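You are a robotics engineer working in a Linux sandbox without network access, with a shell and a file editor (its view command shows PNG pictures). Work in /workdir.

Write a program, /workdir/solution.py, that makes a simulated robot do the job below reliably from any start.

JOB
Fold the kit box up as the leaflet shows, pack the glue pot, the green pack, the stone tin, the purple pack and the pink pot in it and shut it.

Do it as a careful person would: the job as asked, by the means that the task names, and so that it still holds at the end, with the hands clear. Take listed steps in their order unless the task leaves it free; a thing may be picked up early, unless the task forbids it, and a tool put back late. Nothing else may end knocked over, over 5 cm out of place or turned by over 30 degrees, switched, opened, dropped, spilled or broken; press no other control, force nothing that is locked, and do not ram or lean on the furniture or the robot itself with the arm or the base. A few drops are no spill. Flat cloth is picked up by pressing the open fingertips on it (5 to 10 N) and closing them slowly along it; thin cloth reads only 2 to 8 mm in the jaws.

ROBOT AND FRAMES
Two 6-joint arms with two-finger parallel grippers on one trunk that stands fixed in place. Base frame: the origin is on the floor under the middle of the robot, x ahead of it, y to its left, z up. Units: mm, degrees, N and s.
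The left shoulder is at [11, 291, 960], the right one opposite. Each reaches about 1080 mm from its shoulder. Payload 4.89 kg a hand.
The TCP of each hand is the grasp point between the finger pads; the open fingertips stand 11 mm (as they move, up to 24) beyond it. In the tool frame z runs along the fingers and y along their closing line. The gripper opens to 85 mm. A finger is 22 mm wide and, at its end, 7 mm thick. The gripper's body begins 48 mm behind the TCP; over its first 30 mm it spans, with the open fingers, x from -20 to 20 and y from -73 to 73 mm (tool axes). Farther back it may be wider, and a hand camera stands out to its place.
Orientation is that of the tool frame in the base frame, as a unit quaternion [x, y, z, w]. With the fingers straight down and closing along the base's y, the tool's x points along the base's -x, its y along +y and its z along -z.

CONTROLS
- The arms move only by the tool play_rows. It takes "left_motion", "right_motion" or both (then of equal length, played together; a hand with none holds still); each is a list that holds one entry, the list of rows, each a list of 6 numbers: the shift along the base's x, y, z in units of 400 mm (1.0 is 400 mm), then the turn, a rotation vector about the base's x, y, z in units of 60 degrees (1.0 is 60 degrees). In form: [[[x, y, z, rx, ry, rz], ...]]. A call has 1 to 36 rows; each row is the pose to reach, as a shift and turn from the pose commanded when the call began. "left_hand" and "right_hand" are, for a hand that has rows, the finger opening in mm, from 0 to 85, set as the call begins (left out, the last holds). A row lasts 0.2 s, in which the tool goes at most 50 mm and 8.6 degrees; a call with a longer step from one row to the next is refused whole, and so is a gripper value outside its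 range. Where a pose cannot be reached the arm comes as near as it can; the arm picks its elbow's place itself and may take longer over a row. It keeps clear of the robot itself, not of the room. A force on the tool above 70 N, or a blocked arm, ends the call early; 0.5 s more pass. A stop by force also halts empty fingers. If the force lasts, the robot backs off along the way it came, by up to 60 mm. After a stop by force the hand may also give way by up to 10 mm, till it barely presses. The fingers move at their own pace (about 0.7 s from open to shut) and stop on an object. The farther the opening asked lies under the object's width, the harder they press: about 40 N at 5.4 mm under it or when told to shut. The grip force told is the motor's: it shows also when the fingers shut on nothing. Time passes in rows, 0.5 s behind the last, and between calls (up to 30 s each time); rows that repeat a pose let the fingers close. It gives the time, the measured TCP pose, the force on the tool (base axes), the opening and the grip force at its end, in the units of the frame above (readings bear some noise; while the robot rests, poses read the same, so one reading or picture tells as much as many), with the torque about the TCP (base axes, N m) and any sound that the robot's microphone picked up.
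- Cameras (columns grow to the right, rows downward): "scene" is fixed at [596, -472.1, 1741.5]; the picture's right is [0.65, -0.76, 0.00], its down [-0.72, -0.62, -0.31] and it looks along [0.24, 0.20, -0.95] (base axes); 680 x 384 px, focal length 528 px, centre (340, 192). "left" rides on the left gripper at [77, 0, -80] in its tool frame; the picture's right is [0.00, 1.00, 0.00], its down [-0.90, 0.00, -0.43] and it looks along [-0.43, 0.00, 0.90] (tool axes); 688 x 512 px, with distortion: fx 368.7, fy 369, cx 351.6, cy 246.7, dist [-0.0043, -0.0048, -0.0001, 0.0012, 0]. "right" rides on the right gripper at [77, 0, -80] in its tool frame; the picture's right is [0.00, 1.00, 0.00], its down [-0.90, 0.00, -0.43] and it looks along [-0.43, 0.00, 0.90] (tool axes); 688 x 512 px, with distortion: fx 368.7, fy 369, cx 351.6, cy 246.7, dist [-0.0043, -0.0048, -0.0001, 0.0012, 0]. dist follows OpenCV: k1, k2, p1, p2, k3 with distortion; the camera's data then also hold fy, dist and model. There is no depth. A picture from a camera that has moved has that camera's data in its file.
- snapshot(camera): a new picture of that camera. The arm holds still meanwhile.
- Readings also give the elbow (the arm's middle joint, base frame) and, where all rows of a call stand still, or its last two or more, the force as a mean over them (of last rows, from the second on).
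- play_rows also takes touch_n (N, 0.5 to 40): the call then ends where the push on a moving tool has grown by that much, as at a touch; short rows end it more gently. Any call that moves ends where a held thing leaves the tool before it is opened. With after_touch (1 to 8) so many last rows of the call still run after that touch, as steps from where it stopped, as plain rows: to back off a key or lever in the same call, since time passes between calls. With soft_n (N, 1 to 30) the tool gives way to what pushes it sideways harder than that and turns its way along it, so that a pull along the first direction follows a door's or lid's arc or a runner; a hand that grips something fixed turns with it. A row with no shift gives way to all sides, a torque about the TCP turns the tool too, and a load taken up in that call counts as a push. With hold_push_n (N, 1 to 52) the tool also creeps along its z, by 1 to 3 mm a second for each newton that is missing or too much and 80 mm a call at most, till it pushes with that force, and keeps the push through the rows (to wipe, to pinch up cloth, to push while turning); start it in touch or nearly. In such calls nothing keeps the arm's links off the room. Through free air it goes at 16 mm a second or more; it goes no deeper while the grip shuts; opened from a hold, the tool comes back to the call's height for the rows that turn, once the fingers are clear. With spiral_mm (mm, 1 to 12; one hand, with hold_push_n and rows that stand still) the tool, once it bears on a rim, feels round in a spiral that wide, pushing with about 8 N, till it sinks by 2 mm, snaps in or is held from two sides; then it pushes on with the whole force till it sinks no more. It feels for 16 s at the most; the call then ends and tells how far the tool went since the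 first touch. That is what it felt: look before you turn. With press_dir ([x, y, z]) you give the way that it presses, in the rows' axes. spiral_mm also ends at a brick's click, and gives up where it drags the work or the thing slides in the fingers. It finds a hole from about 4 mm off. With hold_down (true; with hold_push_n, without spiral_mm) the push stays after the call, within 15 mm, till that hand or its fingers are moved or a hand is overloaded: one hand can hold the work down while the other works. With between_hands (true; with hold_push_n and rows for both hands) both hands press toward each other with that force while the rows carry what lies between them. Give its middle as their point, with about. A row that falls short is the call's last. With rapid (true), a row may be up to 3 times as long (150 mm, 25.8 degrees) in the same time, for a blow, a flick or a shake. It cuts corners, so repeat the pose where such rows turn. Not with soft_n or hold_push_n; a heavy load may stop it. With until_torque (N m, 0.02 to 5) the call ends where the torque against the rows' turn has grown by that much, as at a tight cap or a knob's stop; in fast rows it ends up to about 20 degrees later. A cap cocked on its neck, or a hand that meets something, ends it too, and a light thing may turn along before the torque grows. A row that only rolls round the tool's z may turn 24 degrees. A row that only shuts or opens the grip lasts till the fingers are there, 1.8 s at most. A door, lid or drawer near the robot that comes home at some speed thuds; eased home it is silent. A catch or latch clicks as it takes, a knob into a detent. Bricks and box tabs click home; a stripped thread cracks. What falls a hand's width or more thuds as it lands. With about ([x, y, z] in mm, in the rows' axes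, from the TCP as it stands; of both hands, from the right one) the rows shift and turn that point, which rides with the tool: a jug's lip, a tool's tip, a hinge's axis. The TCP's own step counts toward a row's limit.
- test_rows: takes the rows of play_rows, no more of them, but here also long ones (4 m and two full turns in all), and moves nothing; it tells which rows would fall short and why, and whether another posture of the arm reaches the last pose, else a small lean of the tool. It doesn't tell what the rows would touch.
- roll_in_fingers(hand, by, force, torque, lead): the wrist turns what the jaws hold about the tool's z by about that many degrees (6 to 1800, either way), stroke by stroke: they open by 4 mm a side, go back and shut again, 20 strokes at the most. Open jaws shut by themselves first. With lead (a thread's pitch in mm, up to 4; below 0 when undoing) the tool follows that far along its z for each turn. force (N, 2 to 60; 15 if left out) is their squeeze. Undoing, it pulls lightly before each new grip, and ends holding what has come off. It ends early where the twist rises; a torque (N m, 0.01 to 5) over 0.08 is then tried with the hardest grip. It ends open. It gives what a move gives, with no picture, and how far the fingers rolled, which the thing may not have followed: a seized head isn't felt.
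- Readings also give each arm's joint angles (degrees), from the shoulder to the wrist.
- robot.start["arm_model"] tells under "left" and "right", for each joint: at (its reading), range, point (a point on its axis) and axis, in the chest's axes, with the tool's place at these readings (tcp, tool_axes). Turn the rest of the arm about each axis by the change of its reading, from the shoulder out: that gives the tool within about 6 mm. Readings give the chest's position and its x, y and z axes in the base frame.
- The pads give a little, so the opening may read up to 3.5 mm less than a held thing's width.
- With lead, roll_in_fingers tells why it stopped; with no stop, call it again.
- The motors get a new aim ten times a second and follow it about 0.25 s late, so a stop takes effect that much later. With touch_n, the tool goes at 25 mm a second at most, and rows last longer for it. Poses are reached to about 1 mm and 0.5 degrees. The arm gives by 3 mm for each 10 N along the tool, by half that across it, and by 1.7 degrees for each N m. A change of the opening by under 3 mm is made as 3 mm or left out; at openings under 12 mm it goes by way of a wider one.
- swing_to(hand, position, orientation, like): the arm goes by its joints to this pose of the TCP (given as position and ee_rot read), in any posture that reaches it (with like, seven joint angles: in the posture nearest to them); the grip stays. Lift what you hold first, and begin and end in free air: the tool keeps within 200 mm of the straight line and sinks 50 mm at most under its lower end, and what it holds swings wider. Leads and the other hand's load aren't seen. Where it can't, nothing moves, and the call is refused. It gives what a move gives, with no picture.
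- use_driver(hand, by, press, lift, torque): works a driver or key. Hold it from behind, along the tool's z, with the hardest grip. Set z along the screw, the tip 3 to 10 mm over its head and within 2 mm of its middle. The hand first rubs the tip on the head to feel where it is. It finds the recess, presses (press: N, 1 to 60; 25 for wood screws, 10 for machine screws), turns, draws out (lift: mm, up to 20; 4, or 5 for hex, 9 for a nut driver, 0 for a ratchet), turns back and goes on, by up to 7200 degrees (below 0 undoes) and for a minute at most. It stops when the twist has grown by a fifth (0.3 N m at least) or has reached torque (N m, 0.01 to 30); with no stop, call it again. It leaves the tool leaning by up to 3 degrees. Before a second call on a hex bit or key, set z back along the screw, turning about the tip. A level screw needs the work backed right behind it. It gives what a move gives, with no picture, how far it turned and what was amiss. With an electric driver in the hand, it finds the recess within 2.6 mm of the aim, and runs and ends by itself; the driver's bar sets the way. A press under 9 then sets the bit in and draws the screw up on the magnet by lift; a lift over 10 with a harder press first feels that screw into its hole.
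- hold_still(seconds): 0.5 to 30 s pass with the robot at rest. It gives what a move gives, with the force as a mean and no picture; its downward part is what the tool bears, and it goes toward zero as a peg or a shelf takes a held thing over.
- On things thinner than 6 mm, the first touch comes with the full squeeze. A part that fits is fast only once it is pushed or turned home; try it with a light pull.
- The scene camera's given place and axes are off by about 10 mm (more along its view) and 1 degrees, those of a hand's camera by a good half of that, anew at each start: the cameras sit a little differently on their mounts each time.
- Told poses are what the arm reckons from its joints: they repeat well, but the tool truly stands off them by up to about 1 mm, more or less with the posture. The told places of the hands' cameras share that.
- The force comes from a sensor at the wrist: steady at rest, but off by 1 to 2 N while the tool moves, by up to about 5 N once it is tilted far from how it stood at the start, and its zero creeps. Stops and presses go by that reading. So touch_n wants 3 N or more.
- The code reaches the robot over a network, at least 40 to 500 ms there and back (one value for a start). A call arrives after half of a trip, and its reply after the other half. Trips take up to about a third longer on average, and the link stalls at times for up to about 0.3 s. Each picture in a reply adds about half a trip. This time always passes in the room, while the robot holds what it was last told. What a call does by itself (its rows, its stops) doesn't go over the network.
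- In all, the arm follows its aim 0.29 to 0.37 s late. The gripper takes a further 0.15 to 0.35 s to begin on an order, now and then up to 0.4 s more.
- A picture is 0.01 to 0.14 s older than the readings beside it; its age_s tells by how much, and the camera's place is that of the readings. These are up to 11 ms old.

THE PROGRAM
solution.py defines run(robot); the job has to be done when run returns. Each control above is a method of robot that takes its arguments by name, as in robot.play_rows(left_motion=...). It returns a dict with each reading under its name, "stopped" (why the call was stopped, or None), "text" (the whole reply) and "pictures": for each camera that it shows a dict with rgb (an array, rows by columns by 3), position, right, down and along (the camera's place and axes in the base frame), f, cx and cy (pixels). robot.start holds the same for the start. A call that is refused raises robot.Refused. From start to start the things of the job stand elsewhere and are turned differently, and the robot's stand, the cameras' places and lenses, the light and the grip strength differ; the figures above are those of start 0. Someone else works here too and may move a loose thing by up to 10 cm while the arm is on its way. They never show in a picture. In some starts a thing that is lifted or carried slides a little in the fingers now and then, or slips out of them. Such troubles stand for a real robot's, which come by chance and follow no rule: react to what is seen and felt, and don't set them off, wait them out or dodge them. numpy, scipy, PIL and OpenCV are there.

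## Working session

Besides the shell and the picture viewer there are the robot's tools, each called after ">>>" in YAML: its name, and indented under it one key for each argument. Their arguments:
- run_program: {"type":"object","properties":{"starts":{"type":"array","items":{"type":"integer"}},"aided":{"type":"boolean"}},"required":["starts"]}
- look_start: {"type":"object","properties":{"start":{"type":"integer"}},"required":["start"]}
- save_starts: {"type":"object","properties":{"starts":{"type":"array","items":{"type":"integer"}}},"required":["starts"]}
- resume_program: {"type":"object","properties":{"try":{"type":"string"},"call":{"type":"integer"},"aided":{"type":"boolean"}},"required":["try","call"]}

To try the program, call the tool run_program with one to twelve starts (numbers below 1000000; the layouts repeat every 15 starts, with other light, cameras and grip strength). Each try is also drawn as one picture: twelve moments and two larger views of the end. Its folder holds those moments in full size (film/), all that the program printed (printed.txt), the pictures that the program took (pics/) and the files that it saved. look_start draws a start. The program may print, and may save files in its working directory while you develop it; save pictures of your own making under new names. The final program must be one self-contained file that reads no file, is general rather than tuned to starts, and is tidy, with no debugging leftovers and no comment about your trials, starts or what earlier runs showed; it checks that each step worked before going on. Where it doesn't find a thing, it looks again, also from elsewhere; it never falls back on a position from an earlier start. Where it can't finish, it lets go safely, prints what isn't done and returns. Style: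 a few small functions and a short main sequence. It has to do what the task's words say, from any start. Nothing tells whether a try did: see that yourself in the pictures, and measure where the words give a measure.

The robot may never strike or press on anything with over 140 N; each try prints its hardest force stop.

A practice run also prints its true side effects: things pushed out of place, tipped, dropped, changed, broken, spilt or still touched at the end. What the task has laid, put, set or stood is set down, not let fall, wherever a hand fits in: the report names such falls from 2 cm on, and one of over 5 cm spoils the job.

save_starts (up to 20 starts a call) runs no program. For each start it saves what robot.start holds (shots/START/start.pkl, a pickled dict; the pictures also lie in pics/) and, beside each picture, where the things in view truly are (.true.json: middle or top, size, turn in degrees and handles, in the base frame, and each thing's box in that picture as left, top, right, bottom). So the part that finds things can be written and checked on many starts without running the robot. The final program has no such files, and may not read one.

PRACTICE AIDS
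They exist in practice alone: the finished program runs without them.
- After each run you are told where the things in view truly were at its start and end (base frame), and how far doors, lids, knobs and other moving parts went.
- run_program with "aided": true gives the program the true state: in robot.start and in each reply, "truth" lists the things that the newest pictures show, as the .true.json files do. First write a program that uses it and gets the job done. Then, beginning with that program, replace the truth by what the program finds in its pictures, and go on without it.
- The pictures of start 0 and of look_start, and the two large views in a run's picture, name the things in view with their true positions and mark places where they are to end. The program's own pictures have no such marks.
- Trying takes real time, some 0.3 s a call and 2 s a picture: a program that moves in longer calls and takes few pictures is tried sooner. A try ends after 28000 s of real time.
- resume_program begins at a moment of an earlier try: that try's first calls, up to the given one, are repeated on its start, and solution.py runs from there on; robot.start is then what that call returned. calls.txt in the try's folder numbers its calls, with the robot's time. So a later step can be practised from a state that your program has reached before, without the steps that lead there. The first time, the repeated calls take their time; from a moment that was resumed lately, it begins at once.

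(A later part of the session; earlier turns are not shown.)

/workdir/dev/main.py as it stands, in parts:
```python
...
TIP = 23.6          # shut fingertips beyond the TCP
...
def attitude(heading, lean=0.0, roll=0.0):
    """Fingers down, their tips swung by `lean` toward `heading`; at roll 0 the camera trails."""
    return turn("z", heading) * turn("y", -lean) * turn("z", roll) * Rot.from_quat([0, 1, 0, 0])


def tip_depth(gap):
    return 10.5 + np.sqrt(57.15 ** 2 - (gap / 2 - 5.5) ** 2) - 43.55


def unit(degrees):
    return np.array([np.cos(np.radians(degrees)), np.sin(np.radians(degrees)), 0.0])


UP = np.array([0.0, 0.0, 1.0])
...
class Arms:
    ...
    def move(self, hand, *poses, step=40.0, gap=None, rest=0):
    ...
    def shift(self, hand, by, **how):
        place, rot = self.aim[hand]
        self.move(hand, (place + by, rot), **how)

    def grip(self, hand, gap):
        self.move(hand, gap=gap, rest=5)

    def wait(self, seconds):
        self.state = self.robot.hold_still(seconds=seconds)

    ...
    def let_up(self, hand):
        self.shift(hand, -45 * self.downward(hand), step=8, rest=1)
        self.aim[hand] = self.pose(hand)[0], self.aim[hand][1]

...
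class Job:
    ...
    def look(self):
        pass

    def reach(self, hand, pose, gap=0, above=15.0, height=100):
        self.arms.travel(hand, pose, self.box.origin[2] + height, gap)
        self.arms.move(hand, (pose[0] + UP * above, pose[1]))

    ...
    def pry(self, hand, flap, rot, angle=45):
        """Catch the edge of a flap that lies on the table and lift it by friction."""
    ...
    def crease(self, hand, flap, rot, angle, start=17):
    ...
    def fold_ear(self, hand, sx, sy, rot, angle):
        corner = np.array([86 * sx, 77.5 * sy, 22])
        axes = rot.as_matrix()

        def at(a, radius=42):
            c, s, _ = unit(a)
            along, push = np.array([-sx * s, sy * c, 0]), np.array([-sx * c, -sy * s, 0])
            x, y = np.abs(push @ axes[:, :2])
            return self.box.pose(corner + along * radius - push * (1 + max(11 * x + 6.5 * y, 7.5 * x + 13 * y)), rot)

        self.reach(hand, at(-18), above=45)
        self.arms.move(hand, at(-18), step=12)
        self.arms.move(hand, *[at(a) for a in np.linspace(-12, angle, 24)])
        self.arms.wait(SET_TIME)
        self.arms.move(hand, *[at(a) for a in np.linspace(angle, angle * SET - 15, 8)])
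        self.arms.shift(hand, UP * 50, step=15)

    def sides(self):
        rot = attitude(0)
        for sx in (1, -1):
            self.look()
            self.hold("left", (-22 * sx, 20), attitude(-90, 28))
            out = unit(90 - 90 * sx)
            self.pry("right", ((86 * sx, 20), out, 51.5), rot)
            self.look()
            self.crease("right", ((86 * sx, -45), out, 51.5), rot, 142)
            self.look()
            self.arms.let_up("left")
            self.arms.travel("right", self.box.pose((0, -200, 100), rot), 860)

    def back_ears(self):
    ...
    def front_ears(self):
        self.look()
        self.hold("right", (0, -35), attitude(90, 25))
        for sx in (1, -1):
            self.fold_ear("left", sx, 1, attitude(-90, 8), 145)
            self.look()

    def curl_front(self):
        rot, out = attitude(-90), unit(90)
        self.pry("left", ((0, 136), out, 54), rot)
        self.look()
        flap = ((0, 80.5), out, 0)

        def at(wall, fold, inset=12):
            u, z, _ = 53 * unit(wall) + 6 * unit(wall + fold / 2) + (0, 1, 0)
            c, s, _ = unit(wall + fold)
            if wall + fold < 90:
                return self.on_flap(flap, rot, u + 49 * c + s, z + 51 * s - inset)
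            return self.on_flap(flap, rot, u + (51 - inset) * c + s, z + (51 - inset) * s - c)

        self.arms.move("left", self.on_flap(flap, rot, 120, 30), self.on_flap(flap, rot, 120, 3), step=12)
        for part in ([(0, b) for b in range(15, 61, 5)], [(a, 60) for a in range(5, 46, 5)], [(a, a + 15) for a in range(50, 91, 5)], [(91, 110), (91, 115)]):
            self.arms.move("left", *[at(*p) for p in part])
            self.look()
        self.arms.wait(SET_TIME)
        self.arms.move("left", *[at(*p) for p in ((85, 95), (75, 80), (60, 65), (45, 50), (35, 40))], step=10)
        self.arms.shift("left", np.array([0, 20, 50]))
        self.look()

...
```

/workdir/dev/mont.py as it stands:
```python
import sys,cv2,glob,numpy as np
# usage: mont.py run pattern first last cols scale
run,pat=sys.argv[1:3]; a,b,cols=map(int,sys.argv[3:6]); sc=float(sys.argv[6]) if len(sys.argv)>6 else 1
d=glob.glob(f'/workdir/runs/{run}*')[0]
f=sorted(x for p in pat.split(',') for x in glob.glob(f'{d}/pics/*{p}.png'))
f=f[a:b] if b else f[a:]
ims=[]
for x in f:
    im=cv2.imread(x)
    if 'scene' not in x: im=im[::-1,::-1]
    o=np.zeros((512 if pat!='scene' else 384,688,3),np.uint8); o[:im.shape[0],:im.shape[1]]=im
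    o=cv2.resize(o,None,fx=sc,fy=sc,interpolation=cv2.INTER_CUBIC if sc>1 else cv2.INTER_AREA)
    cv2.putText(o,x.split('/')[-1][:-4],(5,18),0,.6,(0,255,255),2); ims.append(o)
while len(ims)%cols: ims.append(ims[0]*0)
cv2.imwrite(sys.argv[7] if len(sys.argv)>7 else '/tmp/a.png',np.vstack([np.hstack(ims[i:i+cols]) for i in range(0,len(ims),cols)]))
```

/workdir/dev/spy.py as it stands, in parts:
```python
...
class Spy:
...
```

>>> resume_program:
  try: "runs/020_start7"
  call: 119
  aided: true

```text
start 7: the program crashed; ended at 311 s after 44 calls; force stops 0; side effects: kit box is still touched; kit box inner is still touched; picture: runs/021_start7/film.png
truly, at the start (base frame, mm): kit box middle [762.0, -203.0, 741.0], turned 178.0 degrees; glue pot middle [957.0, -94.0, 756.0], turned -161.0 degrees; kit box inside top [762.0, -204.0, 742.0], turned 178.0 degrees; green pack middle [986.0, -201.0, 750.0], turned -113.0 degrees; stone tin middle [951.0, -314.0, 750.0], turned 17.0 degrees; purple pack middle [934.0, -426.0, 751.0], turned 91.0 degrees; pink pot middle [998.0, -401.0, 753.0], turned -7.0 degrees; kit box right back ear middle [646.0, -306.0, 741.0], turned to 0.0 degrees (shut 90.0, open 0.0); kit box right lid wing middle [652.0, -412.0, 741.0], turned to 0.0 degrees (shut 90.0, open 0.0); kit box right side middle [649.0, -199.0, 741.0], turned to -0.0 degrees (shut 90.0, open 0.0); kit box right front ear middle [653.0, -92.0, 741.0], turned to -0.0 degrees (shut 90.0, open 0.0); brown tray middle [730.0, 153.0, 751.0], turned -90.0 degrees; kit box inner wall middle [767.0, -38.0, 741.0], turned to -0.0 degrees (shut 90.0, open 0.0); kit box wall top middle [766.0, -67.0, 741.0], turned to -0.0 degrees (shut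 90.0, open 0.0); kit box lid middle [755.0, -412.0, 741.0], turned to 0.0 degrees (shut 90.0, open 0.0); kit box back wall middle [758.0, -310.0, 741.0], turned to -0.0 degrees (shut 90.0, open 0.0)
truly, at the end (base frame, mm): kit box middle [688.0, -201.0, 741.0], turned -179.0 degrees; glue pot middle [957.0, -94.0, 756.0], turned -161.0 degrees; kit box inside top [688.0, -203.0, 742.0], turned -179.0 degrees; green pack middle [986.0, -201.0, 750.0], turned -113.0 degrees; stone tin middle [951.0, -314.0, 750.0], turned 17.0 degrees; purple pack middle [934.0, -426.0, 751.0], turned 91.0 degrees; pink pot middle [998.0, -401.0, 753.0], turned -7.0 degrees; kit box wall top middle [686.0, -113.0, 796.0], turned to 3.8 degrees (shut 90.0, open 0.0); kit box inner wall middle [687.0, -139.0, 799.0], turned to 93.3 degrees (shut 90.0, open 0.0); kit box front wall middle [687.0, -117.0, 767.0], turned to 82.0 degrees (shut 90.0, open 0.0); kit box back wall middle [690.0, -308.0, 741.0], turned to 0.0 degrees (shut 90.0, open 0.0); kit box right back ear middle [628.0, -284.0, 771.0], turned to 81.8 degrees (shut 90.0, open 0.0); kit box left back ear middle [751.0, -282.0, 771.0], turned to 82.0 degrees (shut 90.0, open 0.0); kit box right front ear middle [626.0, -124.0, 771.0], turned to 88.3 degrees (shut 90.0, open 0.0); kit box left front ear middle [747.0, -122.0, 771.0], turned to 88.2 degrees (shut 90.0, open 0.0); kit box right side middle [599.0, -203.0, 767.0], turned to 83.3 degrees (shut 90.0, open 0.0)
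truly, parts that move: kit box right back ear turns from 90 (shut) to 0 (open) degrees: 0 at the start, 0 to 81.8 on the way, 81.8 at the end; kit box right lid wing turns from 90 (shut) to 0 (open) degrees: 0 at the start, 0 to 0 on the way, 0 at the end; kit box right side turns from 90 (shut) to 0 (open) degrees: -0 at the start, -0 to 83.5 on the way, 83.3 at the end; kit box right front ear turns from 90 (shut) to 0 (open) degrees: -0 at the start, -0 to 107.6 on the way, 88.3 at the end; kit box inner wall turns from 90 (shut) to 0 (open) degrees: -0 at the start, -0 to 155.4 on the way, 93.3 at the end; kit box wall top turns from 90 (shut) to 0 (open) degrees: -0 at the start, -0.5 to 15.6 on the way, 3.8 at the end; kit box lid turns from 90 (shut) to 0 (open) degrees: 0 at the start, 0 to 0 on the way, 0 at the end; kit box back wall turns from 90 (shut) to 0 (open) degrees: -0 at the start, -0 to -0 on the way, 0 at the end
Traceback (most recent call last):
  File "solution.py", line 31, in run
    A.shift("left", UP * 70, step=15,gap=30); j.look()
    ~~~~~~~^^^^^^^^^^^^^^^^^^^^^^^^^^^^^^^^^
  File "/workdir/dev/main.py", line 84, in shift
    self.move(hand, (place + by, rot), **how)
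    ~~~~~~~~~^^^^^^^^^^^^^^^^^^^^^^^^^^^^^^^^
  File "/workdir/dev/main.py", line 80, in move
    raise RuntimeError("stopped")
RuntimeError: stopped
```

```bash
cd /workdir && cat runs/021*/log.txt | cut -c1-200 | grep -v "^look"
```

```text
2 248s L[683.9 -2.8 846.3] F[-0.5 0.0 -0.2] g0   | RS=78 LS=76 RF=81 RB=82 LB=82 WT=5 IW=92 @688,-201,741,1,t0
3 250s L[684.1 -42.3 790.2] F[-0.5 0.8 0.3] g0   | RS=78 RF=81 LF=80 RB=82 LB=82 WT=5 IW=92 @688,-201,741,1,t0
4 250s L[683.3 -42.2 779.0] F[-0.8 0.3 -0.1] g0   | 
5 252s L[683.9 -42.2 764.1] F[-2.3 2.3 5.0] g0   | 
6 253s L[685.0 -50.3 764.1] F[-1.5 8.4 5.5] g0   | 
7 258s L[684.7 -71.6 798.3] F[0.0 4.1 1.4] g0   | RS=78 RF=81 LF=80 RB=82 LB=82 FW=50 WT=5 IW=93 @688,-201,741,1,t0
8 260s L[683.3 -39.8 812.9] F[0.0 0.0 0.2] g0   | RS=78 LS=76 RF=81 RB=82 LB=82 FW=23 WT=5 IW=93 @688,-201,741,1,t0
10 262s L[684.1 -42.4 766.6] F[0.4 0.6 0.2] g0   | RS=78 RF=81 LF=80 RB=82 LB=82 FW=23 WT=5 IW=93 @688,-201,741,1,t0
11 267s L[685.6 -109.1 811.7] F[-0.1 3.1 -0.7] g0   | RS=78 RF=100 LF=104 RB=82 LB=82 FW=91 WT=3 IW=80 @688,-201,741,1,t0
12 275s L[685.7 -109.2 812.1] F[-1.2 2.4 -0.3] g0 R[688.6 -246.3 767.7] F[1.6 0.1 45.2] g0   | 
13 277s L[684.7 -59.2 780.5] F[-1.0 -0.1 0.2] g0   | RS=78 RF=81 LF=80 RB=82 LB=82 FW=51 WT=3 IW=80 @688,-201,741,1,t0
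15 278s L[684.4 -39.0 790.9] F[-0.3 0.4 0.4] g0   | RS=78 LS=77 RF=81 RB=82 LB=82 FW=51 WT=3 IW=80 @688,-201,741,1,t0
16 282s L[684.5 -48.9 860.5] F[-0.2 -0.1 0.4] g32   | 
17 283s L[683.4 -48.6 834.8] F[-0.4 -0.5 0.9] g32   | 
18 284s L[684.0 -49.1 805.4] F[-0.6 -0.7 0.4] g32   | RS=78 RF=81 LF=80 RB=82 LB=82 FW=51 WT=3 IW=80 @688,-201,741,1,t0
20 286s L[685.2 -83.1 805.2] F[-0.1 0.5 1.3] g32   | RS=78 RF=81 LF=80 RB=82 LB=82 FW=57 WT=4 IW=91 @688,-201,741,1,t0
22 287s L[685.2 -98.1 807.3] F[0.0 1.0 0.6] g32   | RS=78 RF=84 LF=84 RB=82 LB=82 FW=69 WT=4 IW=90 @688,-201,741,1,t0
24 288s L[685.5 -111.6 808.6] F[0.5 2.2 1.2] g32   | RS=78 RF=95 LF=98 RB=82 LB=82 FW=88 WT=3 IW=81 @688,-201,741,1,t0
26 290s L[686.0 -124.3 814.5] F[-0.9 3.9 10.1] g32   | RS=79 RF=103 LF=106 RB=82 LB=82 FW=93 WT=6 IW=80 @688,-201,741,1,t0
28 293s L[686.4 -138.3 819.3] F[-4.1 -0.3 25.5] g35   | RS=80 RF=103 LF=106 RB=82 LB=82 FW=92 WT=6 IW=85 @688,-201,741,1,t0
30 295s L[687.9 -133.9 800.5] F[-0.5 9.7 15.7] g37   | RS=81 RF=105 LF=105 RB=82 LB=82 FW=92 IW=92 @688,-201,741,1,t0
32 296s L[688.1 -132.6 792.7] F[-3.1 11.9 21.4] g37  ARMS22 | RS=81 RF=108 LF=108 RB=82 LB=82 FW=93 IW=91 @688,-201,741,1,t0
34 298s L[688.0 -131.7 792.3] F[-1.9 5.8 23.4] g37   | RS=81 RF=106 LF=106 RB=82 LB=82 FW=92 IW=94 @688,-201,741,1,t0
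36 299s L[688.0 -130.0 791.5] F[-0.9 0.2 23.7] g37   | RS=82 RF=103 LF=103 RB=82 LB=82 FW=90 IW=96 @688,-201,741,1,t0
38 301s L[688.0 -128.8 789.9] F[0.3 -3.4 23.6] g37   | RS=82 RF=101 LF=101 RB=82 LB=82 FW=88 IW=99 @688,-201,741,1,t0
40 302s L[688.2 -126.6 789.1] F[-1.0 -5.1 21.8] g37   | RS=83 RF=98 LF=98 RB=82 LB=82 FW=86 IW=101 @688,-201,741,1,t0
time: 302.4
left_position: [688.2, -126.6, 789.1]
left_ee_rot: [-0.009, 1.0, -0.01, 0.004]
left_force: [-1.0, -5.1, 21.8]
left_mean force: [-0.87, -5.97, 22.26]
left_ft_torque: [-0.23, 0.01, 0.03]
left_finger_gap: 37.2
left_finger_force: 17.9
left_joint angles: [31.6, 57.9, 0.0, 55.8, 114.5, 89.3, 32.7]
left_elbow: [363.1, 226.2, 1185.9]
right_position: [688.6, -246.4, 767.7]
right_ee_rot: [0.701, -0.679, -0.146, -0.161]
right_force: [2.2, 1.6, 46.7]
right_mean force: [2.45, 1.52, 46.4]
right_still pressing with: 45
right_ft_torque: [-0.3, 0.09, 0.06]
right_finger_gap: 0.0
right_finger_force: 31.2
right_joint angles: [-5.8, 38.8, 0.0, 101.6, 138.5, 64.9, -98.1]
right_elbow: [326.0, -439.9, 1
42 310s L[688.7 -126.1 789.0] F[-2.1 2.9 1.5] g35   | RS=84 RF=89 LF=89 RB=82 LB=82 FW=87 WT=3 IW=101 @688,-201,741,1,t0
44 311s L[685.6 -122.9 811.0] F[-0.7 0.6 -0.5] g33 stopped in row 3 (left hand): the held thing left the tool;   | RS=83 RF=88 LF=88 RB=82 LB=82 FW=82 WT=4 IW=93 @688,-201,741,1,t0
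```

```bash
cd /workdir && python3 - <<'E'
s=open('dev/main.py').read()
s=s[:s.index('    def curl_front')]
s=s.replace("out, 51.5), rot, 142)","out, 51.5), rot, 158)")
s=s.replace("""        self.reach(hand, at(-18), above=45)
        self.arms.move(hand, at(-18), step=12)
        self.arms.move(hand, *[at(a) for a in np.linspace(-12, angle, 24)])""","""        self.reach(hand, at(-55), above=45)
        self.arms.move(hand, at(-55), step=12)
        self.arms.move(hand, *[at(a) for a in np.linspace(-45, angle, 28)])""")
s=s.replace("self.box.pose((0, -200, 100), rot), 860)","self.box.pose((0, -150, 100), rot), 860)")
s+='''    def front_wall(self):
        rot, out = attitude(-90), unit(90)
        inner, wall = ((0, 137), out, 53), ((0, 80.5), out, 59.5)
        self.pry("left", inner, rot)
        self.look()
        self.crease("left", inner, rot, 150)
        self.look()
        self.arms.shift("left", np.array([0, 15, 0]))
        self.pry("left", wall, rot)
        self.look()
        self.crease("left", wall, rot, 88)
        self.look()
        self.arms.shift("left", np.array([0, 20, 10]))

    def lock_front(self):
        def at(u, z, lean, gap=32):
            rot = attitude(-90, lean, 90)
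            side = np.sign(rot.apply([0, 1, 0])[1])
            return self.box.pose((0, 80.5 + u, z), rot, (0, side * gap / 2, tip_depth(gap)))

        self.reach("left", at(65, 38, 50), gap=32, above=30, height=120)
        for pose in (at(65, 38, 50), at(30, 38, 50), at(15, 40, 50), at(1, 41, 50), at(1, 41, 25), at(1, 41, 0), at(1, 28, 0), at(1, 18, 0)):
            self.arms.move("left", pose, step=6)
            self.look()
        for gap, z in ((24, 15), (17, 13), (12, 12), (6, 12)):
            self.arms.move("left", at(1, z, 0, gap), gap=gap, rest=3)
            self.look()
        self.arms.grip("left", 25)
        self.look()
        self.arms.shift("left", UP * 70, step=15, gap=40)
        self.look()
'''
open('dev/main.py','w').write(s)
E
cat > solution.py <<'E'
import sys; sys.path.insert(0,'/workdir/dev')
import main, aid
from spy import *
main.Job.look=aid.truth_look
def run(robot):
    j=main.Job(Spy(robot)); j.look()
    j.sides(); j.back_ears(); j.front_ears(); j.front_wall(); j.lock_front()
E
```

```text
(no output)
```

>>> resume_program:
  try: "runs/015_start7"
  call: 9
  aided: true

```text
start 7: the program ran to its end; ended at 306 s after 139 calls; force stops 0; side effects: kit box is still touched; picture: runs/022_start7/film.png
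truly, at the start (base frame, mm): kit box middle [762.0, -203.0, 741.0], turned 178.0 degrees; glue pot middle [957.0, -94.0, 756.0], turned -161.0 degrees; kit box inside top [762.0, -204.0, 742.0], turned 178.0 degrees; green pack middle [986.0, -201.0, 750.0], turned -113.0 degrees; stone tin middle [951.0, -314.0, 750.0], turned 17.0 degrees; purple pack middle [934.0, -426.0, 751.0], turned 91.0 degrees; pink pot middle [998.0, -401.0, 753.0], turned -7.0 degrees; kit box right back ear middle [646.0, -306.0, 741.0], turned to 0.0 degrees (shut 90.0, open 0.0); kit box right lid wing middle [652.0, -412.0, 741.0], turned to 0.0 degrees (shut 90.0, open 0.0); kit box right side middle [649.0, -199.0, 741.0], turned to -0.0 degrees (shut 90.0, open 0.0); kit box right front ear middle [653.0, -92.0, 741.0], turned to -0.0 degrees (shut 90.0, open 0.0); brown tray middle [730.0, 153.0, 751.0], turned -90.0 degrees; kit box inner wall middle [767.0, -38.0, 741.0], turned to -0.0 degrees (shut 90.0, open 0.0); kit box wall top middle [766.0, -67.0, 741.0], turned to -0.0 degrees (shut 90.0, open 0.0); kit box lid middle [755.0, -412.0, 741.0], turned to 0.0 degrees (shut 90.0, open 0.0); kit box back wall middle [758.0, -310.0, 741.0], turned to -0.0 degrees (shut 90.0, open 0.0)
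truly, at the end (base frame, mm): kit box middle [703.0, -209.0, 741.0], turned -178.0 degrees; glue pot middle [957.0, -94.0, 756.0], turned -161.0 degrees; kit box inside top [703.0, -211.0, 742.0], turned -178.0 degrees; green pack middle [986.0, -201.0, 750.0], turned -113.0 degrees; stone tin middle [951.0, -314.0, 750.0], turned 17.0 degrees; purple pack middle [934.0, -426.0, 751.0], turned 91.0 degrees; pink pot middle [998.0, -401.0, 753.0], turned -7.0 degrees; kit box inner wall middle [700.0, -120.0, 795.0], turned to 86.3 degrees (shut 90.0, open 0.0); kit box back wall middle [706.0, -316.0, 741.0], turned to 0.0 degrees (shut 90.0, open 0.0); kit box right back ear middle [647.0, -291.0, 768.0], turned to 85.0 degrees (shut 90.0, open 0.0); kit box left back ear middle [764.0, -288.0, 768.0], turned to 84.2 degrees (shut 90.0, open 0.0); kit box wall top middle [699.0, -96.0, 786.0], turned to 26.9 degrees (shut 90.0, open 0.0); kit box front wall middle [700.0, -112.0, 762.0], turned to 51.9 degrees (shut 90.0, open 0.0); kit box right front ear middle [642.0, -131.0, 768.0], turned to 86.1 degrees (shut 90.0, open 0.0); kit box left front ear middle [758.0, -128.0, 768.0], turned to 86.1 degrees (shut 90.0, open 0.0); kit box right side middle [616.0, -212.0, 768.0], turned to 87.9 degrees (shut 90.0, open 0.0)
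truly, parts that move: kit box right back ear turns from 90 (shut) to 0 (open) degrees: 0 at the start, -58 to 144 on the way, 85 at the end; kit box right lid wing turns from 90 (shut) to 0 (open) degrees: 0 at the start, 0 to 0 on the way, 0 at the end; kit box right side turns from 90 (shut) to 0 (open) degrees: -0 at the start, -0.1 to 155.6 on the way, 87.9 at the end; kit box right front ear turns from 90 (shut) to 0 (open) degrees: -0 at the start, -58 to 141.8 on the way, 86.1 at the end; kit box inner wall turns from 90 (shut) to 0 (open) degrees: -0 at the start, -0 to 144.5 on the way, 86.3 at the end; kit box wall top turns from 90 (shut) to 0 (open) degrees: -0 at the start, -0 to 56 on the way, 26.9 at the end; kit box lid turns from 90 (shut) to 0 (open) degrees: 0 at the start, 0 to 0 on the way, -0 at the end; kit box back wall turns from 90 (shut) to 0 (open) degrees: -0 at the start, -0 to -0 on the way, 0 at the end
```

```bash
cd /workdir && cat runs/022*/log.txt | cut -c1-200 | grep -v "^look" | grep -v "| $" | sed 's/,741,[-0-9]*,t0//'
```

```text
3 20s L[676.1 -178.0 840.2] F[0.0 0.4 0.6] g0   |  @699,-208
11 38s R[833.2 -186.4 800.5] F[16.5 -1.0 9.8] g0   | LS=45 @699,-208
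12 40s R[857.6 -186.3 807.8] F[0.8 -0.4 0.1] g0   | LS=20 @699,-208
15 48s R[764.2 -252.1 787.6] F[8.4 -0.1 11.4] g0   | LS=146 LF=-20 LB=-20 @699,-208
16 56s L[676.0 -176.6 768.2] F[-3.1 -1.0 46.5] g0 R[762.0 -252.3 783.7] F[4.0 -0.5 6.6] g0   | LS=153 LF=-47 LB=-47 @699,-208
17 58s R[814.8 -251.1 799.8] F[0.3 0.1 0.3] g0   | LS=90 LF=-22 LB=-22 @699,-208
26 71s R[542.5 -189.9 789.8] F[0.0 -0.3 -1.1] g0   | LS=90 LF=-22 @699,-208
30 79s R[565.1 -189.4 797.5] F[-20.9 -0.8 14.2] g0   | RS=43 LS=90 LF=-22 @701,-208
31 81s R[541.1 -190.1 806.4] F[0.7 -0.7 -0.1] g0   | RS=19 LS=90 LF=-22 @701,-208
34 89s R[638.1 -254.6 785.6] F[-13.6 -1.0 14.6] g0   | RS=149 LS=90 RF=-27 LF=-22 RB=-27 @701,-208
35 97s L[722.7 -175.7 767.9] F[0.4 -1.8 44.8] g0 R[640.5 -254.8 782.0] F[-5.0 -1.2 4.3] g0   | RS=156 LS=90 RF=-58 LF=-22 RB=-58 @701,-208
36 99s R[586.6 -255.2 799.2] F[0.8 0.0 -0.5] g0   | RS=92 LS=90 RF=-31 LF=-22 RB=-31 @701,-208
38 101s L[723.1 -179.0 785.9] F[0.0 0.2 -0.5] g0   | RS=92 LS=90 RF=-31 LF=-22 RB=-31 @700,-208
39 104s R[703.7 -357.7 864.1] F[0.1 0.8 -0.5] g0   | RS=92 LS=90 LF=-22 LB=-22 @700,-208
41 106s L[699.0 -161.9 840.0] F[0.0 0.8 0.4] g0   | RS=92 LS=90 RF=-31 LF=-22 LB=-22 @700,-208
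42 107s L[699.5 -162.0 783.5] F[-0.7 -0.2 0.5] g0   | RS=92 LS=90 RF=-31 LF=-22 @700,-208
45 113s R[831.7 -294.1 840.2] F[-0.2 0.2 -0.6] g0   | RS=92 LS=90 RF=-31 LF=-22 LB=-22 @700,-208
48 122s R[751.7 -258.4 785.5] F[-0.3 -0.5 -0.7] g0   | RS=92 LS=87 RF=-31 LF=-22 LB=143 @700,-208
50 132s R[754.3 -312.4 785.6] F[-0.2 -0.3 -0.5] g0   | RS=92 LS=84 RF=-31 LF=-22 LB=84 @700,-208
53 135s R[572.7 -299.4 840.0] F[0.3 0.7 -0.4] g0   | RS=92 LS=84 RF=-31 LF=-22 RB=-31 LB=84 @700,-208
55 138s R[572.8 -298.8 785.4] F[0.4 0.4 0.2] g0   | RS=92 LS=84 RF=-31 LF=-22 RB=-31 @700,-208
56 144s R[652.3 -260.3 785.6] F[0.1 0.4 0.1] g0   | RS=88 LS=84 RF=-31 LF=-22 RB=144 LB=84 @702,-207
57 152s L[699.8 -160.4 768.1] F[0.1 -2.6 45.9] g0 R[651.9 -260.3 785.5] F[0.1 -0.1 -0.2] g0   | RS=87 LS=84 RF=-31 LF=-22 RB=144 LB=84 @702,-207
58 154s R[651.5 -314.3 785.5] F[0.0 0.2 -0.1] g0   | RS=85 LS=84 RF=-31 LF=-22 RB=85 LB=84 @702,-207
59 155s R[651.4 -314.0 835.5] F[0.6 0.8 -0.3] g0   | RS=85 LS=84 RF=-31 LF=-22 RB=85 @702,-207
61 158s L[701.4 -163.4 786.8] F[-0.1 0.0 0.2] g0   | RS=85 LS=84 RF=-31 LF=-22 RB=85 @701,-207
62 161s L[560.1 109.5 940.1] F[-0.1 -0.1 -0.5] g0   | RS=85 LS=84 RF=-31 RB=85 LB=84 @701,-207
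64 166s R[702.6 -252.5 839.7] F[0.7 1.1 0.7] g0   | RS=85 LS=84 RF=-31 LF=-22 RB=85 LB=84 @701,-207
68 174s L[825.4 -109.9 840.7] F[-1.3 0.1 -0.4] g0   | RS=85 LS=84 LF=-22 RB=85 LB=84 @701,-207
71 184s L[748.0 -150.6 785.6] F[-0.5 0.2 0.2] g0   | RS=85 LS=86 LF=140 RB=85 LB=84 @702,-207
72 191s L[748.2 -150.4 785.7] F[-0.4 0.4 0.2] g0 R[702.8 -252.8 767.6] F[-2.5 3.6 45.1] g0   | RS=85 LS=85 LF=140 RB=85 LB=84 @702,-207
73 193s L[747.6 -99.9 785.5] F[-0.6 0.2 0.3] g0   | RS=85 LS=85 LF=82 RB=85 LB=84 @702,-207
76 197s L[570.0 -119.2 840.0] F[-0.4 0.7 -0.5] g0   | RS=85 LS=85 RF=-31 LF=82 RB=85 LB=84 @702,-207
79 206s L[651.2 -153.7 785.1] F[0.4 1.3 0.8] g0   | RS=89 LS=85 RF=142 LF=82 RB=85 LB=84 @702,-207
80 213s L[651.4 -153.6 785.2] F[0.4 1.0 0.6] g0 R[703.1 -253.0 767.7] F[-1.7 3.3 44.9] g0   | RS=89 LS=85 RF=141 LF=82 RB=85 LB=84 @702,-207
81 215s L[648.4 -103.2 785.1] F[-0.7 0.2 0.5] g0   | RS=86 LS=85 RF=83 RB=85 LB=84 @702,-207
84 218s L[694.4 1.3 789.6] F[-0.7 0.5 0.0] g0   | RS=86 LS=85 RF=83 RB=85 LB=84 @702,-208
88 227s L[696.3 -22.2 798.0] F[-3.0 17.7 12.1] g0   | RS=86 LS=85 LF=82 RB=85 LB=84 WT=9 IW=34 @702,-209
89 229s L[694.1 2.9 807.9] F[-1.3 0.1 0.6] g0   | RS=86 LS=85 RF=83 RB=85 LB=84 IW=14 @702,-209
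92 236s L[699.3 -96.7 786.3] F[-0.1 2.1 0.6] g0   | RS=86 RF=83 LF=82 RB=85 LB=84 FW=2 WT=10 IW=144 @702,-209
93 244s L[699.3 -96.7 786.2] F[-0.3 1.8 0.6] g0 R[703.6 -254.3 767.5] F[-0.3 -0.3 45.0] g0   | RS=86 RF=83 LF=82 RB=85 LB=84 FW=2 WT=9 IW=144 @703,-209
94 246s L[697.0 -39.4 799.3] F[-0.4 0.1 -0.3] g0   | RS=86 LS=85 LF=82 RB=85 LB=84 IW=85 @703,-209
97 248s L[697.7 -51.0 790.2] F[-0.2 0.6 0.0] g0   | RS=86 RF=83 LF=82 RB=85 LB=84 IW=85 @703,-209
100 252s L[698.6 -58.3 764.1] F[-2.8 10.2 6.5] g0   | RS=86 RF=83 LF=82 RB=85 LB=84 IW=93 @703,-209
101 257s L[699.0 -79.5 799.3] F[-0.9 4.0 1.4] g0   | RS=86 RF=84 LF=83 RB=85 LB=84 FW=49 IW=86 @703,-209
102 258s L[697.6 -48.8 812.7] F[0.2 0.4 -0.2] g0   | RS=86 LS=84 LF=82 RB=85 LB=84 FW=24 IW=86 @703,-209
104 260s L[698.3 -51.4 766.3] F[-0.8 -0.1 0.1] g0   | RS=86 RF=83 LF=82 RB=85 LB=84 FW=24 IW=86 @703,-209
105 266s L[699.4 -115.7 810.6] F[-0.8 2.4 1.0] g0   | RS=85 RF=90 LF=90 RB=85 LB=84 FW=89 IW=86 @703,-209
106 273s L[699.6 -115.4 810.6] F[-0.9 2.4 0.6] g0 R[703.8 -254.5 767.5] F[0.2 -0.6 44.8] g0   | RS=85 RF=90 LF=89 RB=85 LB=84 FW=89 IW=86 @703,-209
107 276s L[698.7 -67.3 779.3] F[-0.5 0.1 0.1] g0   | RS=85 RF=83 LF=82 RB=85 LB=84 FW=50 IW=86 @703,-209
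109 277s L[698.5 -47.6 788.9] F[-0.2 0.0 0.1] g0   | RS=85 LS=83 LF=82 RB=85 LB=84 FW=50 IW=86 @703,-209
112 283s L[698.3 -57.6 804.8] F[-0.1 -0.7 0.7] g32   | RS=85 RF=83 LF=82 RB=85 LB=84 FW=50 IW=86 @703,-209
114 285s L[699.6 -92.2 805.3] F[-0.7 0.6 1.1] g32   | RS=85 RF=85 LF=84 RB=85 LB=84 FW=60 IW=93 @703,-209
116 286s L[699.9 -106.9 806.9] F[-0.5 0.9 -0.2] g32   | RS=84 RF=87 LF=86 RB=85 LB=84 FW=70 WT=2 IW=92 @703,-209
118 288s L[699.8 -121.2 808.5] F[-0.8 1.3 1.4] g32   | RS=84 RF=90 LF=90 RB=85 LB=84 FW=90 WT=2 IW=86 @703,-209
120 289s L[700.5 -133.6 808.8] F[-0.1 2.7 0.8] g32   | RS=84 RF=90 LF=90 RB=85 LB=84 FW=90 WT=3 IW=98 @703,-209
122 291s L[701.4 -144.2 805.7] F[-0.6 3.6 3.3] g32   | RS=84 RF=90 LF=90 RB=85 LB=84 FW=90 WT=6 IW=113 @703,-209
124 292s L[702.1 -144.3 797.9] F[-1.9 4.7 12.6] g33  ARMS23 | RS=85 RF=91 LF=90 RB=85 LB=84 FW=90 WT=13 IW=115 @703,-209
126 293s L[702.1 -144.6 789.2] F[0.0 3.4 14.7] g33  ARMS22 | RS=85 RF=91 LF=91 RB=85 LB=84 FW=90 WT=20 IW=117 @703,-209
128 296s L[701.7 -140.1 782.1] F[0.4 3.9 6.3] g25   | RS=87 RF=90 LF=90 RB=85 LB=84 FW=90 WT=35 IW=118 @703,-209
130 298s L[701.0 -136.2 777.8] F[-0.4 2.9 2.7] g17   | RS=88 RF=90 LF=90 RB=85 LB=84 FW=90 WT=42 IW=125 @703,-209
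132 300s L[700.1 -133.8 776.3] F[-2.4 3.1 1.9] g12   | RS=88 RF=90 LF=90 RB=85 LB=84 FW=90 WT=49 IW=124 @703,-209
134 302s L[700.0 -131.5 776.3] F[-1.9 2.8 1.4] g8   | RS=88 RF=90 LF=90 RB=85 LB=84 FW=90 WT=56 IW=124 @703,-209
136 304s L[700.6 -132.2 776.1] F[-1.0 -0.9 -0.2] g25   | RS=88 RF=90 LF=90 RB=85 LB=84 FW=90 WT=44 IW=122 @703,-209
138 306s L[699.9 -131.7 845.9] F[0.0 0.6 -0.6] g40   | RS=88 RF=86 LF=86 RB=85 LB=84 FW=52 WT=27 IW=86 @703,-209
```

```bash
cd /workdir && grep -n "30[0-6]\.[0-9] s" runs/022_start7/calls.txt | head -8; cat > solution.py <<'E'
import sys; sys.path.insert(0,'/workdir/dev')
import main, aid
from main import *
from spy import *
main.Job.look=aid.truth_look
def run(robot):
    r=Spy(robot); j=main.Job(r); j.look(); A=j.arms; self=j
    r.snapshot(camera='left'); r.snapshot(camera='right')
    A.grip('left',0); j.look()
    for k in range(5):
        A.shift('left',UP*-4,rest=2); j.look()
    r.snapshot(camera='left'); r.snapshot(camera='right')
    A.wait(7); j.look()
    A.grip("left", 25); j.look()
    A.shift("left", UP * 90, step=15,gap=40); j.look()
    r.snapshot(camera='left'); r.snapshot(camera='right')
E
```

```text
141:141 300.0 s play_rows
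142:142 300.1 s snapshot
143:143 301.6 s play_rows
144:144 301.6 s snapshot
145:145 303.8 s play_rows
146:146 303.8 s snapshot
147:147 305.5 s play_rows
148:148 305.6 s snapshot
```

>>> resume_program:
  try: "runs/022_start7"
  call: 143
  aided: true

```text
start 7: the program ran to its end; ended at 329 s after 25 calls; force stops 0; side effects: kit box is still touched; picture: runs/023_start7/film.png
truly, at the start (base frame, mm): kit box middle [762.0, -203.0, 741.0], turned 178.0 degrees; glue pot middle [957.0, -94.0, 756.0], turned -161.0 degrees; kit box inside top [762.0, -204.0, 742.0], turned 178.0 degrees; green pack middle [986.0, -201.0, 750.0], turned -113.0 degrees; stone tin middle [951.0, -314.0, 750.0], turned 17.0 degrees; purple pack middle [934.0, -426.0, 751.0], turned 91.0 degrees; pink pot middle [998.0, -401.0, 753.0], turned -7.0 degrees; kit box right back ear middle [646.0, -306.0, 741.0], turned to 0.0 degrees (shut 90.0, open 0.0); kit box right lid wing middle [652.0, -412.0, 741.0], turned to 0.0 degrees (shut 90.0, open 0.0); kit box right side middle [649.0, -199.0, 741.0], turned to -0.0 degrees (shut 90.0, open 0.0); kit box right front ear middle [653.0, -92.0, 741.0], turned to -0.0 degrees (shut 90.0, open 0.0); brown tray middle [730.0, 153.0, 751.0], turned -90.0 degrees; kit box inner wall middle [767.0, -38.0, 741.0], turned to -0.0 degrees (shut 90.0, open 0.0); kit box wall top middle [766.0, -67.0, 741.0], turned to -0.0 degrees (shut 90.0, open 0.0); kit box lid middle [755.0, -412.0, 741.0], turned to 0.0 degrees (shut 90.0, open 0.0); kit box back wall middle [758.0, -310.0, 741.0], turned to -0.0 degrees (shut 90.0, open 0.0)
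truly, at the end (base frame, mm): kit box middle [703.0, -209.0, 741.0], turned -178.0 degrees; glue pot middle [957.0, -94.0, 756.0], turned -161.0 degrees; kit box inside top [703.0, -211.0, 742.0], turned -178.0 degrees; green pack middle [986.0, -201.0, 750.0], turned -113.0 degrees; stone tin middle [951.0, -314.0, 750.0], turned 17.0 degrees; purple pack middle [934.0, -426.0, 751.0], turned 91.0 degrees; pink pot middle [998.0, -401.0, 753.0], turned -7.0 degrees; kit box inner wall middle [700.0, -121.0, 794.0], turned to 83.2 degrees (shut 90.0, open 0.0); kit box back wall middle [706.0, -316.0, 741.0], turned to 0.0 degrees (shut 90.0, open 0.0); kit box right back ear middle [647.0, -291.0, 768.0], turned to 85.0 degrees (shut 90.0, open 0.0); kit box left back ear middle [764.0, -288.0, 768.0], turned to 84.1 degrees (shut 90.0, open 0.0); kit box wall top middle [699.0, -96.0, 786.0], turned to 32.0 degrees (shut 90.0, open 0.0); kit box front wall middle [700.0, -112.0, 762.0], turned to 52.0 degrees (shut 90.0, open 0.0); kit box left front ear middle [758.0, -128.0, 768.0], turned to 86.2 degrees (shut 90.0, open 0.0); kit box right front ear middle [642.0, -132.0, 768.0], turned to 86.2 degrees (shut 90.0, open 0.0); kit box right side middle [616.0, -212.0, 768.0], turned to 88.1 degrees (shut 90.0, open 0.0)
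truly, parts that move: kit box right back ear turns from 90 (shut) to 0 (open) degrees: 0 at the start, -58 to 144 on the way, 85 at the end; kit box right lid wing turns from 90 (shut) to 0 (open) degrees: 0 at the start, 0 to 0 on the way, 0 at the end; kit box right side turns from 90 (shut) to 0 (open) degrees: -0 at the start, -0.1 to 155.6 on the way, 88.1 at the end; kit box right front ear turns from 90 (shut) to 0 (open) degrees: -0 at the start, -58 to 141.8 on the way, 86.2 at the end; kit box inner wall turns from 90 (shut) to 0 (open) degrees: -0 at the start, -0 to 144.5 on the way, 83.2 at the end; kit box wall top turns from 90 (shut) to 0 (open) degrees: -0 at the start, -0 to 59.2 on the way, 32 at the end; kit box lid turns from 90 (shut) to 0 (open) degrees: 0 at the start, 0 to 0 on the way, -0 at the end; kit box back wall turns from 90 (shut) to 0 (open) degrees: -0 at the start, -0 to -0 on the way, 0 at the end
```

```bash
cd /workdir && cat runs/023*/log.txt | cut -c1-200 | sed 's/,741,[-0-9]*,t0//'; python3 dev/mont.py 023 left,right 2 0 2 .9
```

```text
look [702.7 -209.5 1.7] RS=88 RF=90 LF=90 RB=85 LB=84 FW=90 WT=56 IW=123 @703,-209
4 308s L[699.9 -131.7 776.4] F[-1.9 3.2 1.5] g8   | RS=88 RF=90 LF=90 RB=85 LB=84 FW=90 WT=57 IW=123 @703,-209
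look [702.7 -209.5 1.7] RS=88 RF=90 LF=90 RB=85 LB=84 FW=90 WT=57 IW=123 @703,-209
6 310s L[699.9 -131.7 776.3] F[-3.8 4.4 8.9] g8   | RS=88 RF=90 LF=90 RB=85 LB=84 FW=90 WT=57 IW=122 @703,-209
look [702.7 -209.5 1.7] RS=88 RF=90 LF=90 RB=85 LB=84 FW=90 WT=57 IW=122 @703,-209
8 311s L[699.9 -131.7 776.3] F[-5.7 6.1 16.7] g8   | RS=88 RF=90 LF=90 RB=85 LB=84 FW=90 WT=58 IW=122 @703,-209
look [702.7 -209.5 1.7] RS=88 RF=90 LF=90 RB=85 LB=84 FW=90 WT=58 IW=122 @703,-209
10 312s L[700.3 -131.6 775.3] F[-7.1 7.5 22.0] g8   | 
look [702.7 -209.5 1.7] RS=88 RF=90 LF=90 RB=85 LB=84 FW=90 WT=58 IW=122 @703,-209
12 314s L[701.3 -131.5 771.6] F[-6.3 7.0 22.6] g8   | RS=88 RF=90 LF=90 RB=85 LB=84 FW=90 WT=58 IW=121 @703,-209
look [702.7 -209.5 1.7] RS=88 RF=90 LF=90 RB=85 LB=84 FW=90 WT=58 IW=121 @703,-209
14 315s L[701.8 -131.5 768.7] F[-2.8 4.3 23.1] g8   | 
look [702.7 -209.5 1.7] RS=88 RF=90 LF=90 RB=85 LB=84 FW=90 WT=58 IW=121 @703,-209
18 323s L[701.9 -131.6 768.4] F[-2.6 4.1 22.7] g8 R[703.9 -254.9 767.6] F[1.7 -0.7 43.1] g0   | RS=88 RF=90 LF=90 RB=85 LB=84 FW=90 WT=59 IW=120 @703,-209
look [702.7 -209.5 1.7] RS=88 RF=90 LF=90 RB=85 LB=84 FW=90 WT=59 IW=120 @703,-209
20 326s L[701.8 -131.9 768.7] F[-0.2 -0.6 -0.3] g25   | RS=88 RF=90 LF=90 RB=85 LB=84 FW=90 WT=47 IW=121 @703,-209
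look [702.7 -209.5 1.7] RS=88 RF=90 LF=90 RB=85 LB=84 FW=90 WT=47 IW=121 @703,-209
22 328s L[700.0 -132.2 845.8] F[-1.2 0.5 -0.8] g40   | RS=88 RF=86 LF=86 RB=85 LB=84 FW=52 WT=32 IW=83 @703,-209
look [702.7 -209.5 1.7] RS=88 RF=86 LF=86 RB=85 LB=84 FW=52 WT=32 IW=83 @703,-209
```

View /tmp/a.png

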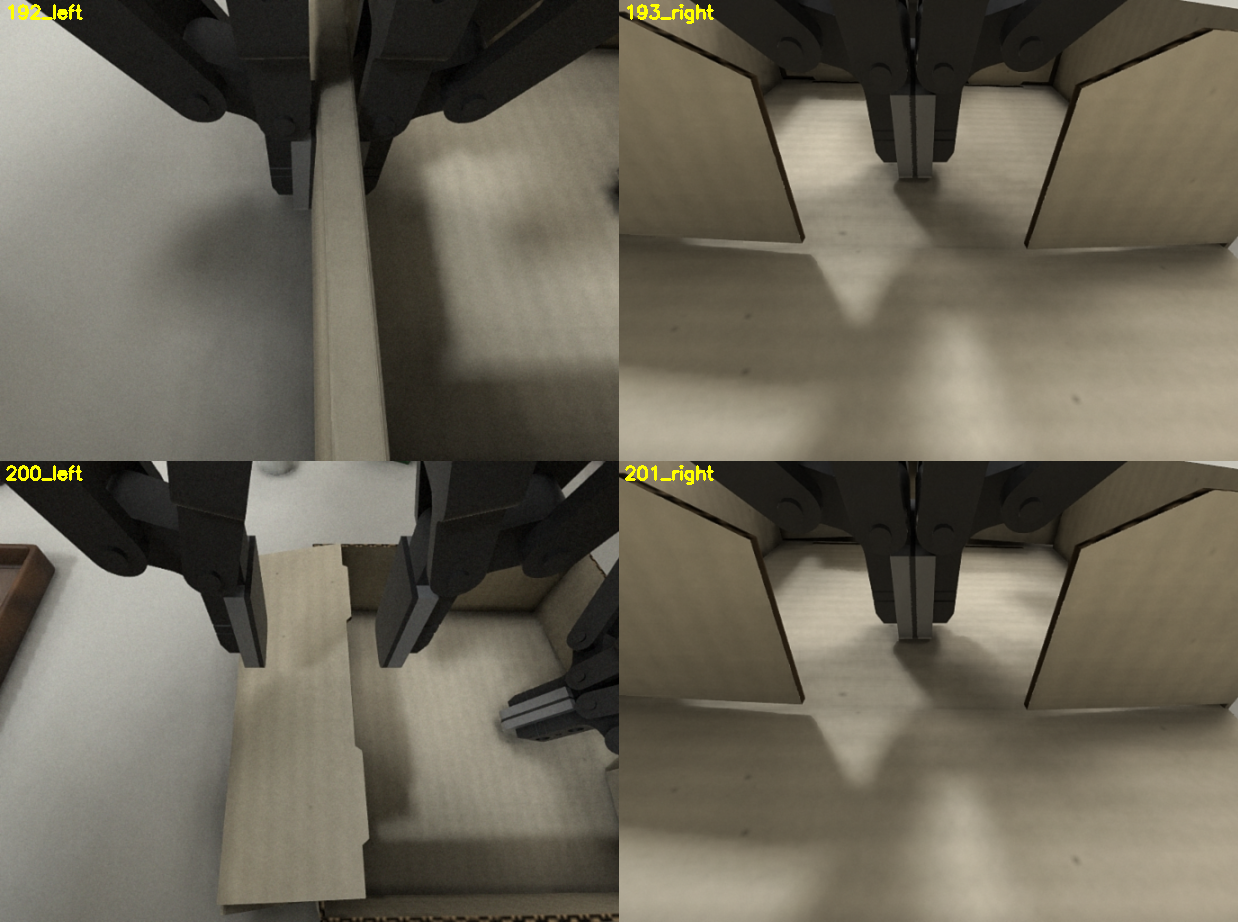

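```bash
cd /workdir && cat > solution.py <<'E'
import sys; sys.path.insert(0,'/workdir/dev')
import main, aid
from main import *
from spy import *
main.Job.look=aid.truth_look
def run(robot):
    r=Spy(robot); j=main.Job(r); j.look(); A=j.arms; self=j
    A.let_up('right')
    A.grip('left',12); j.look()
    A.shift('left',np.array([-30.,-1,0]),step=10); j.look()
    rot=attitude(115,30)
    A.move('right',j.box.pose((30,0,80),rot),j.box.pose((55,72,72),rot)); j.look()
    for z in (62,58,54,50,46,42,38,34):
        A.move('right',j.box.pose((55,78,z),rot,(7,0,TIP)),step=5,rest=1); j.look()
    r.snapshot(camera='left'); r.snapshot(camera='right')
    A.move('right',j.box.pose((55,72,72),rot),j.box.pose((30,-20,100),rot),step=10); j.look()
    A.grip("left", 25); j.look()
    A.shift("left", UP * 90, step=15,gap=40); j.look()
    r.snapshot(camera='left'); r.snapshot(camera='right')
E
```

```text
(no output)
```

>>> resume_program:
  try: "runs/022_start7"
  call: 143
  aided: true

```text
start 7: the program ran to its end; ended at 328 s after 34 calls; force stops 0; side effects: none; picture: runs/024_start7/film.png
truly, at the start (base frame, mm): kit box middle [762.0, -203.0, 741.0], turned 178.0 degrees; glue pot middle [957.0, -94.0, 756.0], turned -161.0 degrees; kit box inside top [762.0, -204.0, 742.0], turned 178.0 degrees; green pack middle [986.0, -201.0, 750.0], turned -113.0 degrees; stone tin middle [951.0, -314.0, 750.0], turned 17.0 degrees; purple pack middle [934.0, -426.0, 751.0], turned 91.0 degrees; pink pot middle [998.0, -401.0, 753.0], turned -7.0 degrees; kit box right back ear middle [646.0, -306.0, 741.0], turned to 0.0 degrees (shut 90.0, open 0.0); kit box right lid wing middle [652.0, -412.0, 741.0], turned to 0.0 degrees (shut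 90.0, open 0.0); kit box right side middle [649.0, -199.0, 741.0], turned to -0.0 degrees (shut 90.0, open 0.0); kit box right front ear middle [653.0, -92.0, 741.0], turned to -0.0 degrees (shut 90.0, open 0.0); brown tray middle [730.0, 153.0, 751.0], turned -90.0 degrees; kit box inner wall middle [767.0, -38.0, 741.0], turned to -0.0 degrees (shut 90.0, open 0.0); kit box wall top middle [766.0, -67.0, 741.0], turned to -0.0 degrees (shut 90.0, open 0.0); kit box lid middle [755.0, -412.0, 741.0], turned to 0.0 degrees (shut 90.0, open 0.0); kit box back wall middle [758.0, -310.0, 741.0], turned to -0.0 degrees (shut 90.0, open 0.0)
truly, at the end (base frame, mm): kit box middle [676.0, -211.0, 741.0], turned -178.0 degrees; glue pot middle [957.0, -94.0, 756.0], turned -161.0 degrees; kit box inside top [676.0, -213.0, 743.0], turned -178.0 degrees; green pack middle [986.0, -201.0, 750.0], turned -113.0 degrees; stone tin middle [951.0, -314.0, 750.0], turned 17.0 degrees; purple pack middle [934.0, -426.0, 751.0], turned 91.0 degrees; pink pot middle [998.0, -401.0, 753.0], turned -7.0 degrees; kit box inner wall middle [672.0, -123.0, 794.0], turned to 78.7 degrees (shut 90.0, open 0.0); kit box wall top middle [671.0, -98.0, 786.0], turned to 36.8 degrees (shut 90.0, open 0.0); kit box front wall middle [672.0, -114.0, 762.0], turned to 52.0 degrees (shut 90.0, open 0.0); kit box left back ear middle [737.0, -290.0, 768.0], turned to 83.9 degrees (shut 90.0, open 0.0); kit box left side middle [763.0, -208.0, 768.0], turned to 88.5 degrees (shut 90.0, open 0.0); kit box right front ear middle [615.0, -134.0, 768.0], turned to 86.5 degrees (shut 90.0, open 0.0); kit box left front ear middle [730.0, -129.0, 768.0], turned to 86.5 degrees (shut 90.0, open 0.0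); kit box right back ear middle [621.0, -294.0, 768.0], turned to 84.7 degrees (shut 90.0, open 0.0); kit box back wall middle [680.0, -318.0, 741.0], turned to -0.0 degrees (shut 90.0, open 0.0)
truly, parts that move: kit box right back ear turns from 90 (shut) to 0 (open) degrees: 0 at the start, 0 to 85 on the way, 84.7 at the end; kit box right lid wing turns from 90 (shut) to 0 (open) degrees: 0 at the start, 0 to 0 on the way, 0 at the end; kit box right side turns from 90 (shut) to 0 (open) degrees: -0 at the start, -0 to 88.5 on the way, 88.5 at the end; kit box right front ear turns from 90 (shut) to 0 (open) degrees: -0 at the start, -0 to 90 on the way, 86.5 at the end; kit box inner wall turns from 90 (shut) to 0 (open) degrees: -0 at the start, -0 to 123.5 on the way, 78.7 at the end; kit box wall top turns from 90 (shut) to 0 (open) degrees: -0 at the start, -0 to 73.7 on the way, 36.8 at the end; kit box lid turns from 90 (shut) to 0 (open) degrees: 0 at the start, 0 to 0 on the way, 0 at the end; kit box back wall turns from 90 (shut) to 0 (open) degrees: -0 at the start, -1.1 to 0.1 on the way, -0 at the end
```

```bash
cd /workdir && cat runs/024*/log.txt | cut -c1-200 | grep -v ^look| sed 's/,741,[-0-9]*,t0//'; python3 dev/mont.py 024 left,right 2 0 2 .9
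```

```text
2 304s R[706.1 -250.6 791.3] F[1.4 2.0 -0.1] g0   | LS=88 RF=90 LF=90 RB=85 LB=84 FW=90 WT=57 IW=123 @704,-210
3 307s L[700.6 -131.5 775.4] F[-0.9 0.2 0.1] g12   | LS=88 RF=90 LF=90 RB=85 LB=84 FW=90 WT=51 IW=122 @703,-207
5 308s L[670.6 -132.7 775.6] F[0.1 0.3 0.4] g12   | LS=88 RF=90 LF=90 RB=85 LB=84 FW=90 WT=51 IW=123 @674,-208,742,2,t0
7 310s R[731.3 -145.0 832.5] F[1.9 2.0 1.0] g0  ARMS-7 | RS=88 LS=88 RF=90 LF=90 RB=85 LB=84 FW=90 WT=50 IW=123 @674,-208
9 312s R[729.8 -136.1 827.2] F[4.0 -5.8 2.2] g0  ARMS-13 | RS=88 LS=88 RF=90 LF=90 RB=85 LB=84 FW=90 WT=50 IW=123 @674,-206
11 313s R[730.0 -134.2 823.5] F[5.0 -5.0 2.6] g0  ARMS-10 | 
13 314s R[730.0 -133.7 821.4] F[3.6 -4.6 6.9] g0  ARMS-9 | RS=88 LS=88 RF=90 LF=90 RB=85 LB=84 FW=90 WT=51 IW=123 @674,-206
15 315s R[730.1 -134.0 820.7] F[2.6 -3.7 14.7] g0  ARMS-9 | RS=88 LS=88 RF=90 LF=90 RB=85 LB=84 FW=90 WT=51 IW=122 @674,-206
17 316s R[730.2 -134.2 819.9] F[0.6 -3.9 21.3] g0  ARMS-9 | RS=88 LS=88 RF=90 LF=90 RB=85 LB=84 FW=90 WT=58 IW=116 @674,-206
19 318s R[730.4 -134.0 818.2] F[-1.0 -5.4 27.5] g0  ARMS-8 | RS=88 LS=88 RF=90 LF=90 RB=85 LB=84 FW=89 WT=74 IW=101 @674,-206,742,3,t1
21 319s R[730.6 -134.1 818.0] F[-4.1 -5.7 36.2] g0  ARMS-8 | 
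23 320s R[730.8 -134.3 817.7] F[-6.7 -6.3 45.2] g0  ARMS-7 | 
27 324s R[711.1 -235.8 860.4] F[1.8 2.5 0.7] g0  ARMS-6 | RS=88 LS=88 LF=90 RB=85 LB=84 FW=90 WT=61 IW=114 @675,-209
29 326s L[670.1 -133.1 776.1] F[-0.8 0.0 -0.4] g25   | RS=88 LS=88 LF=90 RB=85 LB=84 FW=89 WT=51 IW=108 @675,-203
31 328s L[670.1 -132.5 866.1] F[-0.4 0.5 -0.5] g40   | RS=88 LS=88 LF=86 RB=85 LB=84 FW=52 WT=37 IW=79 @676,-211
```

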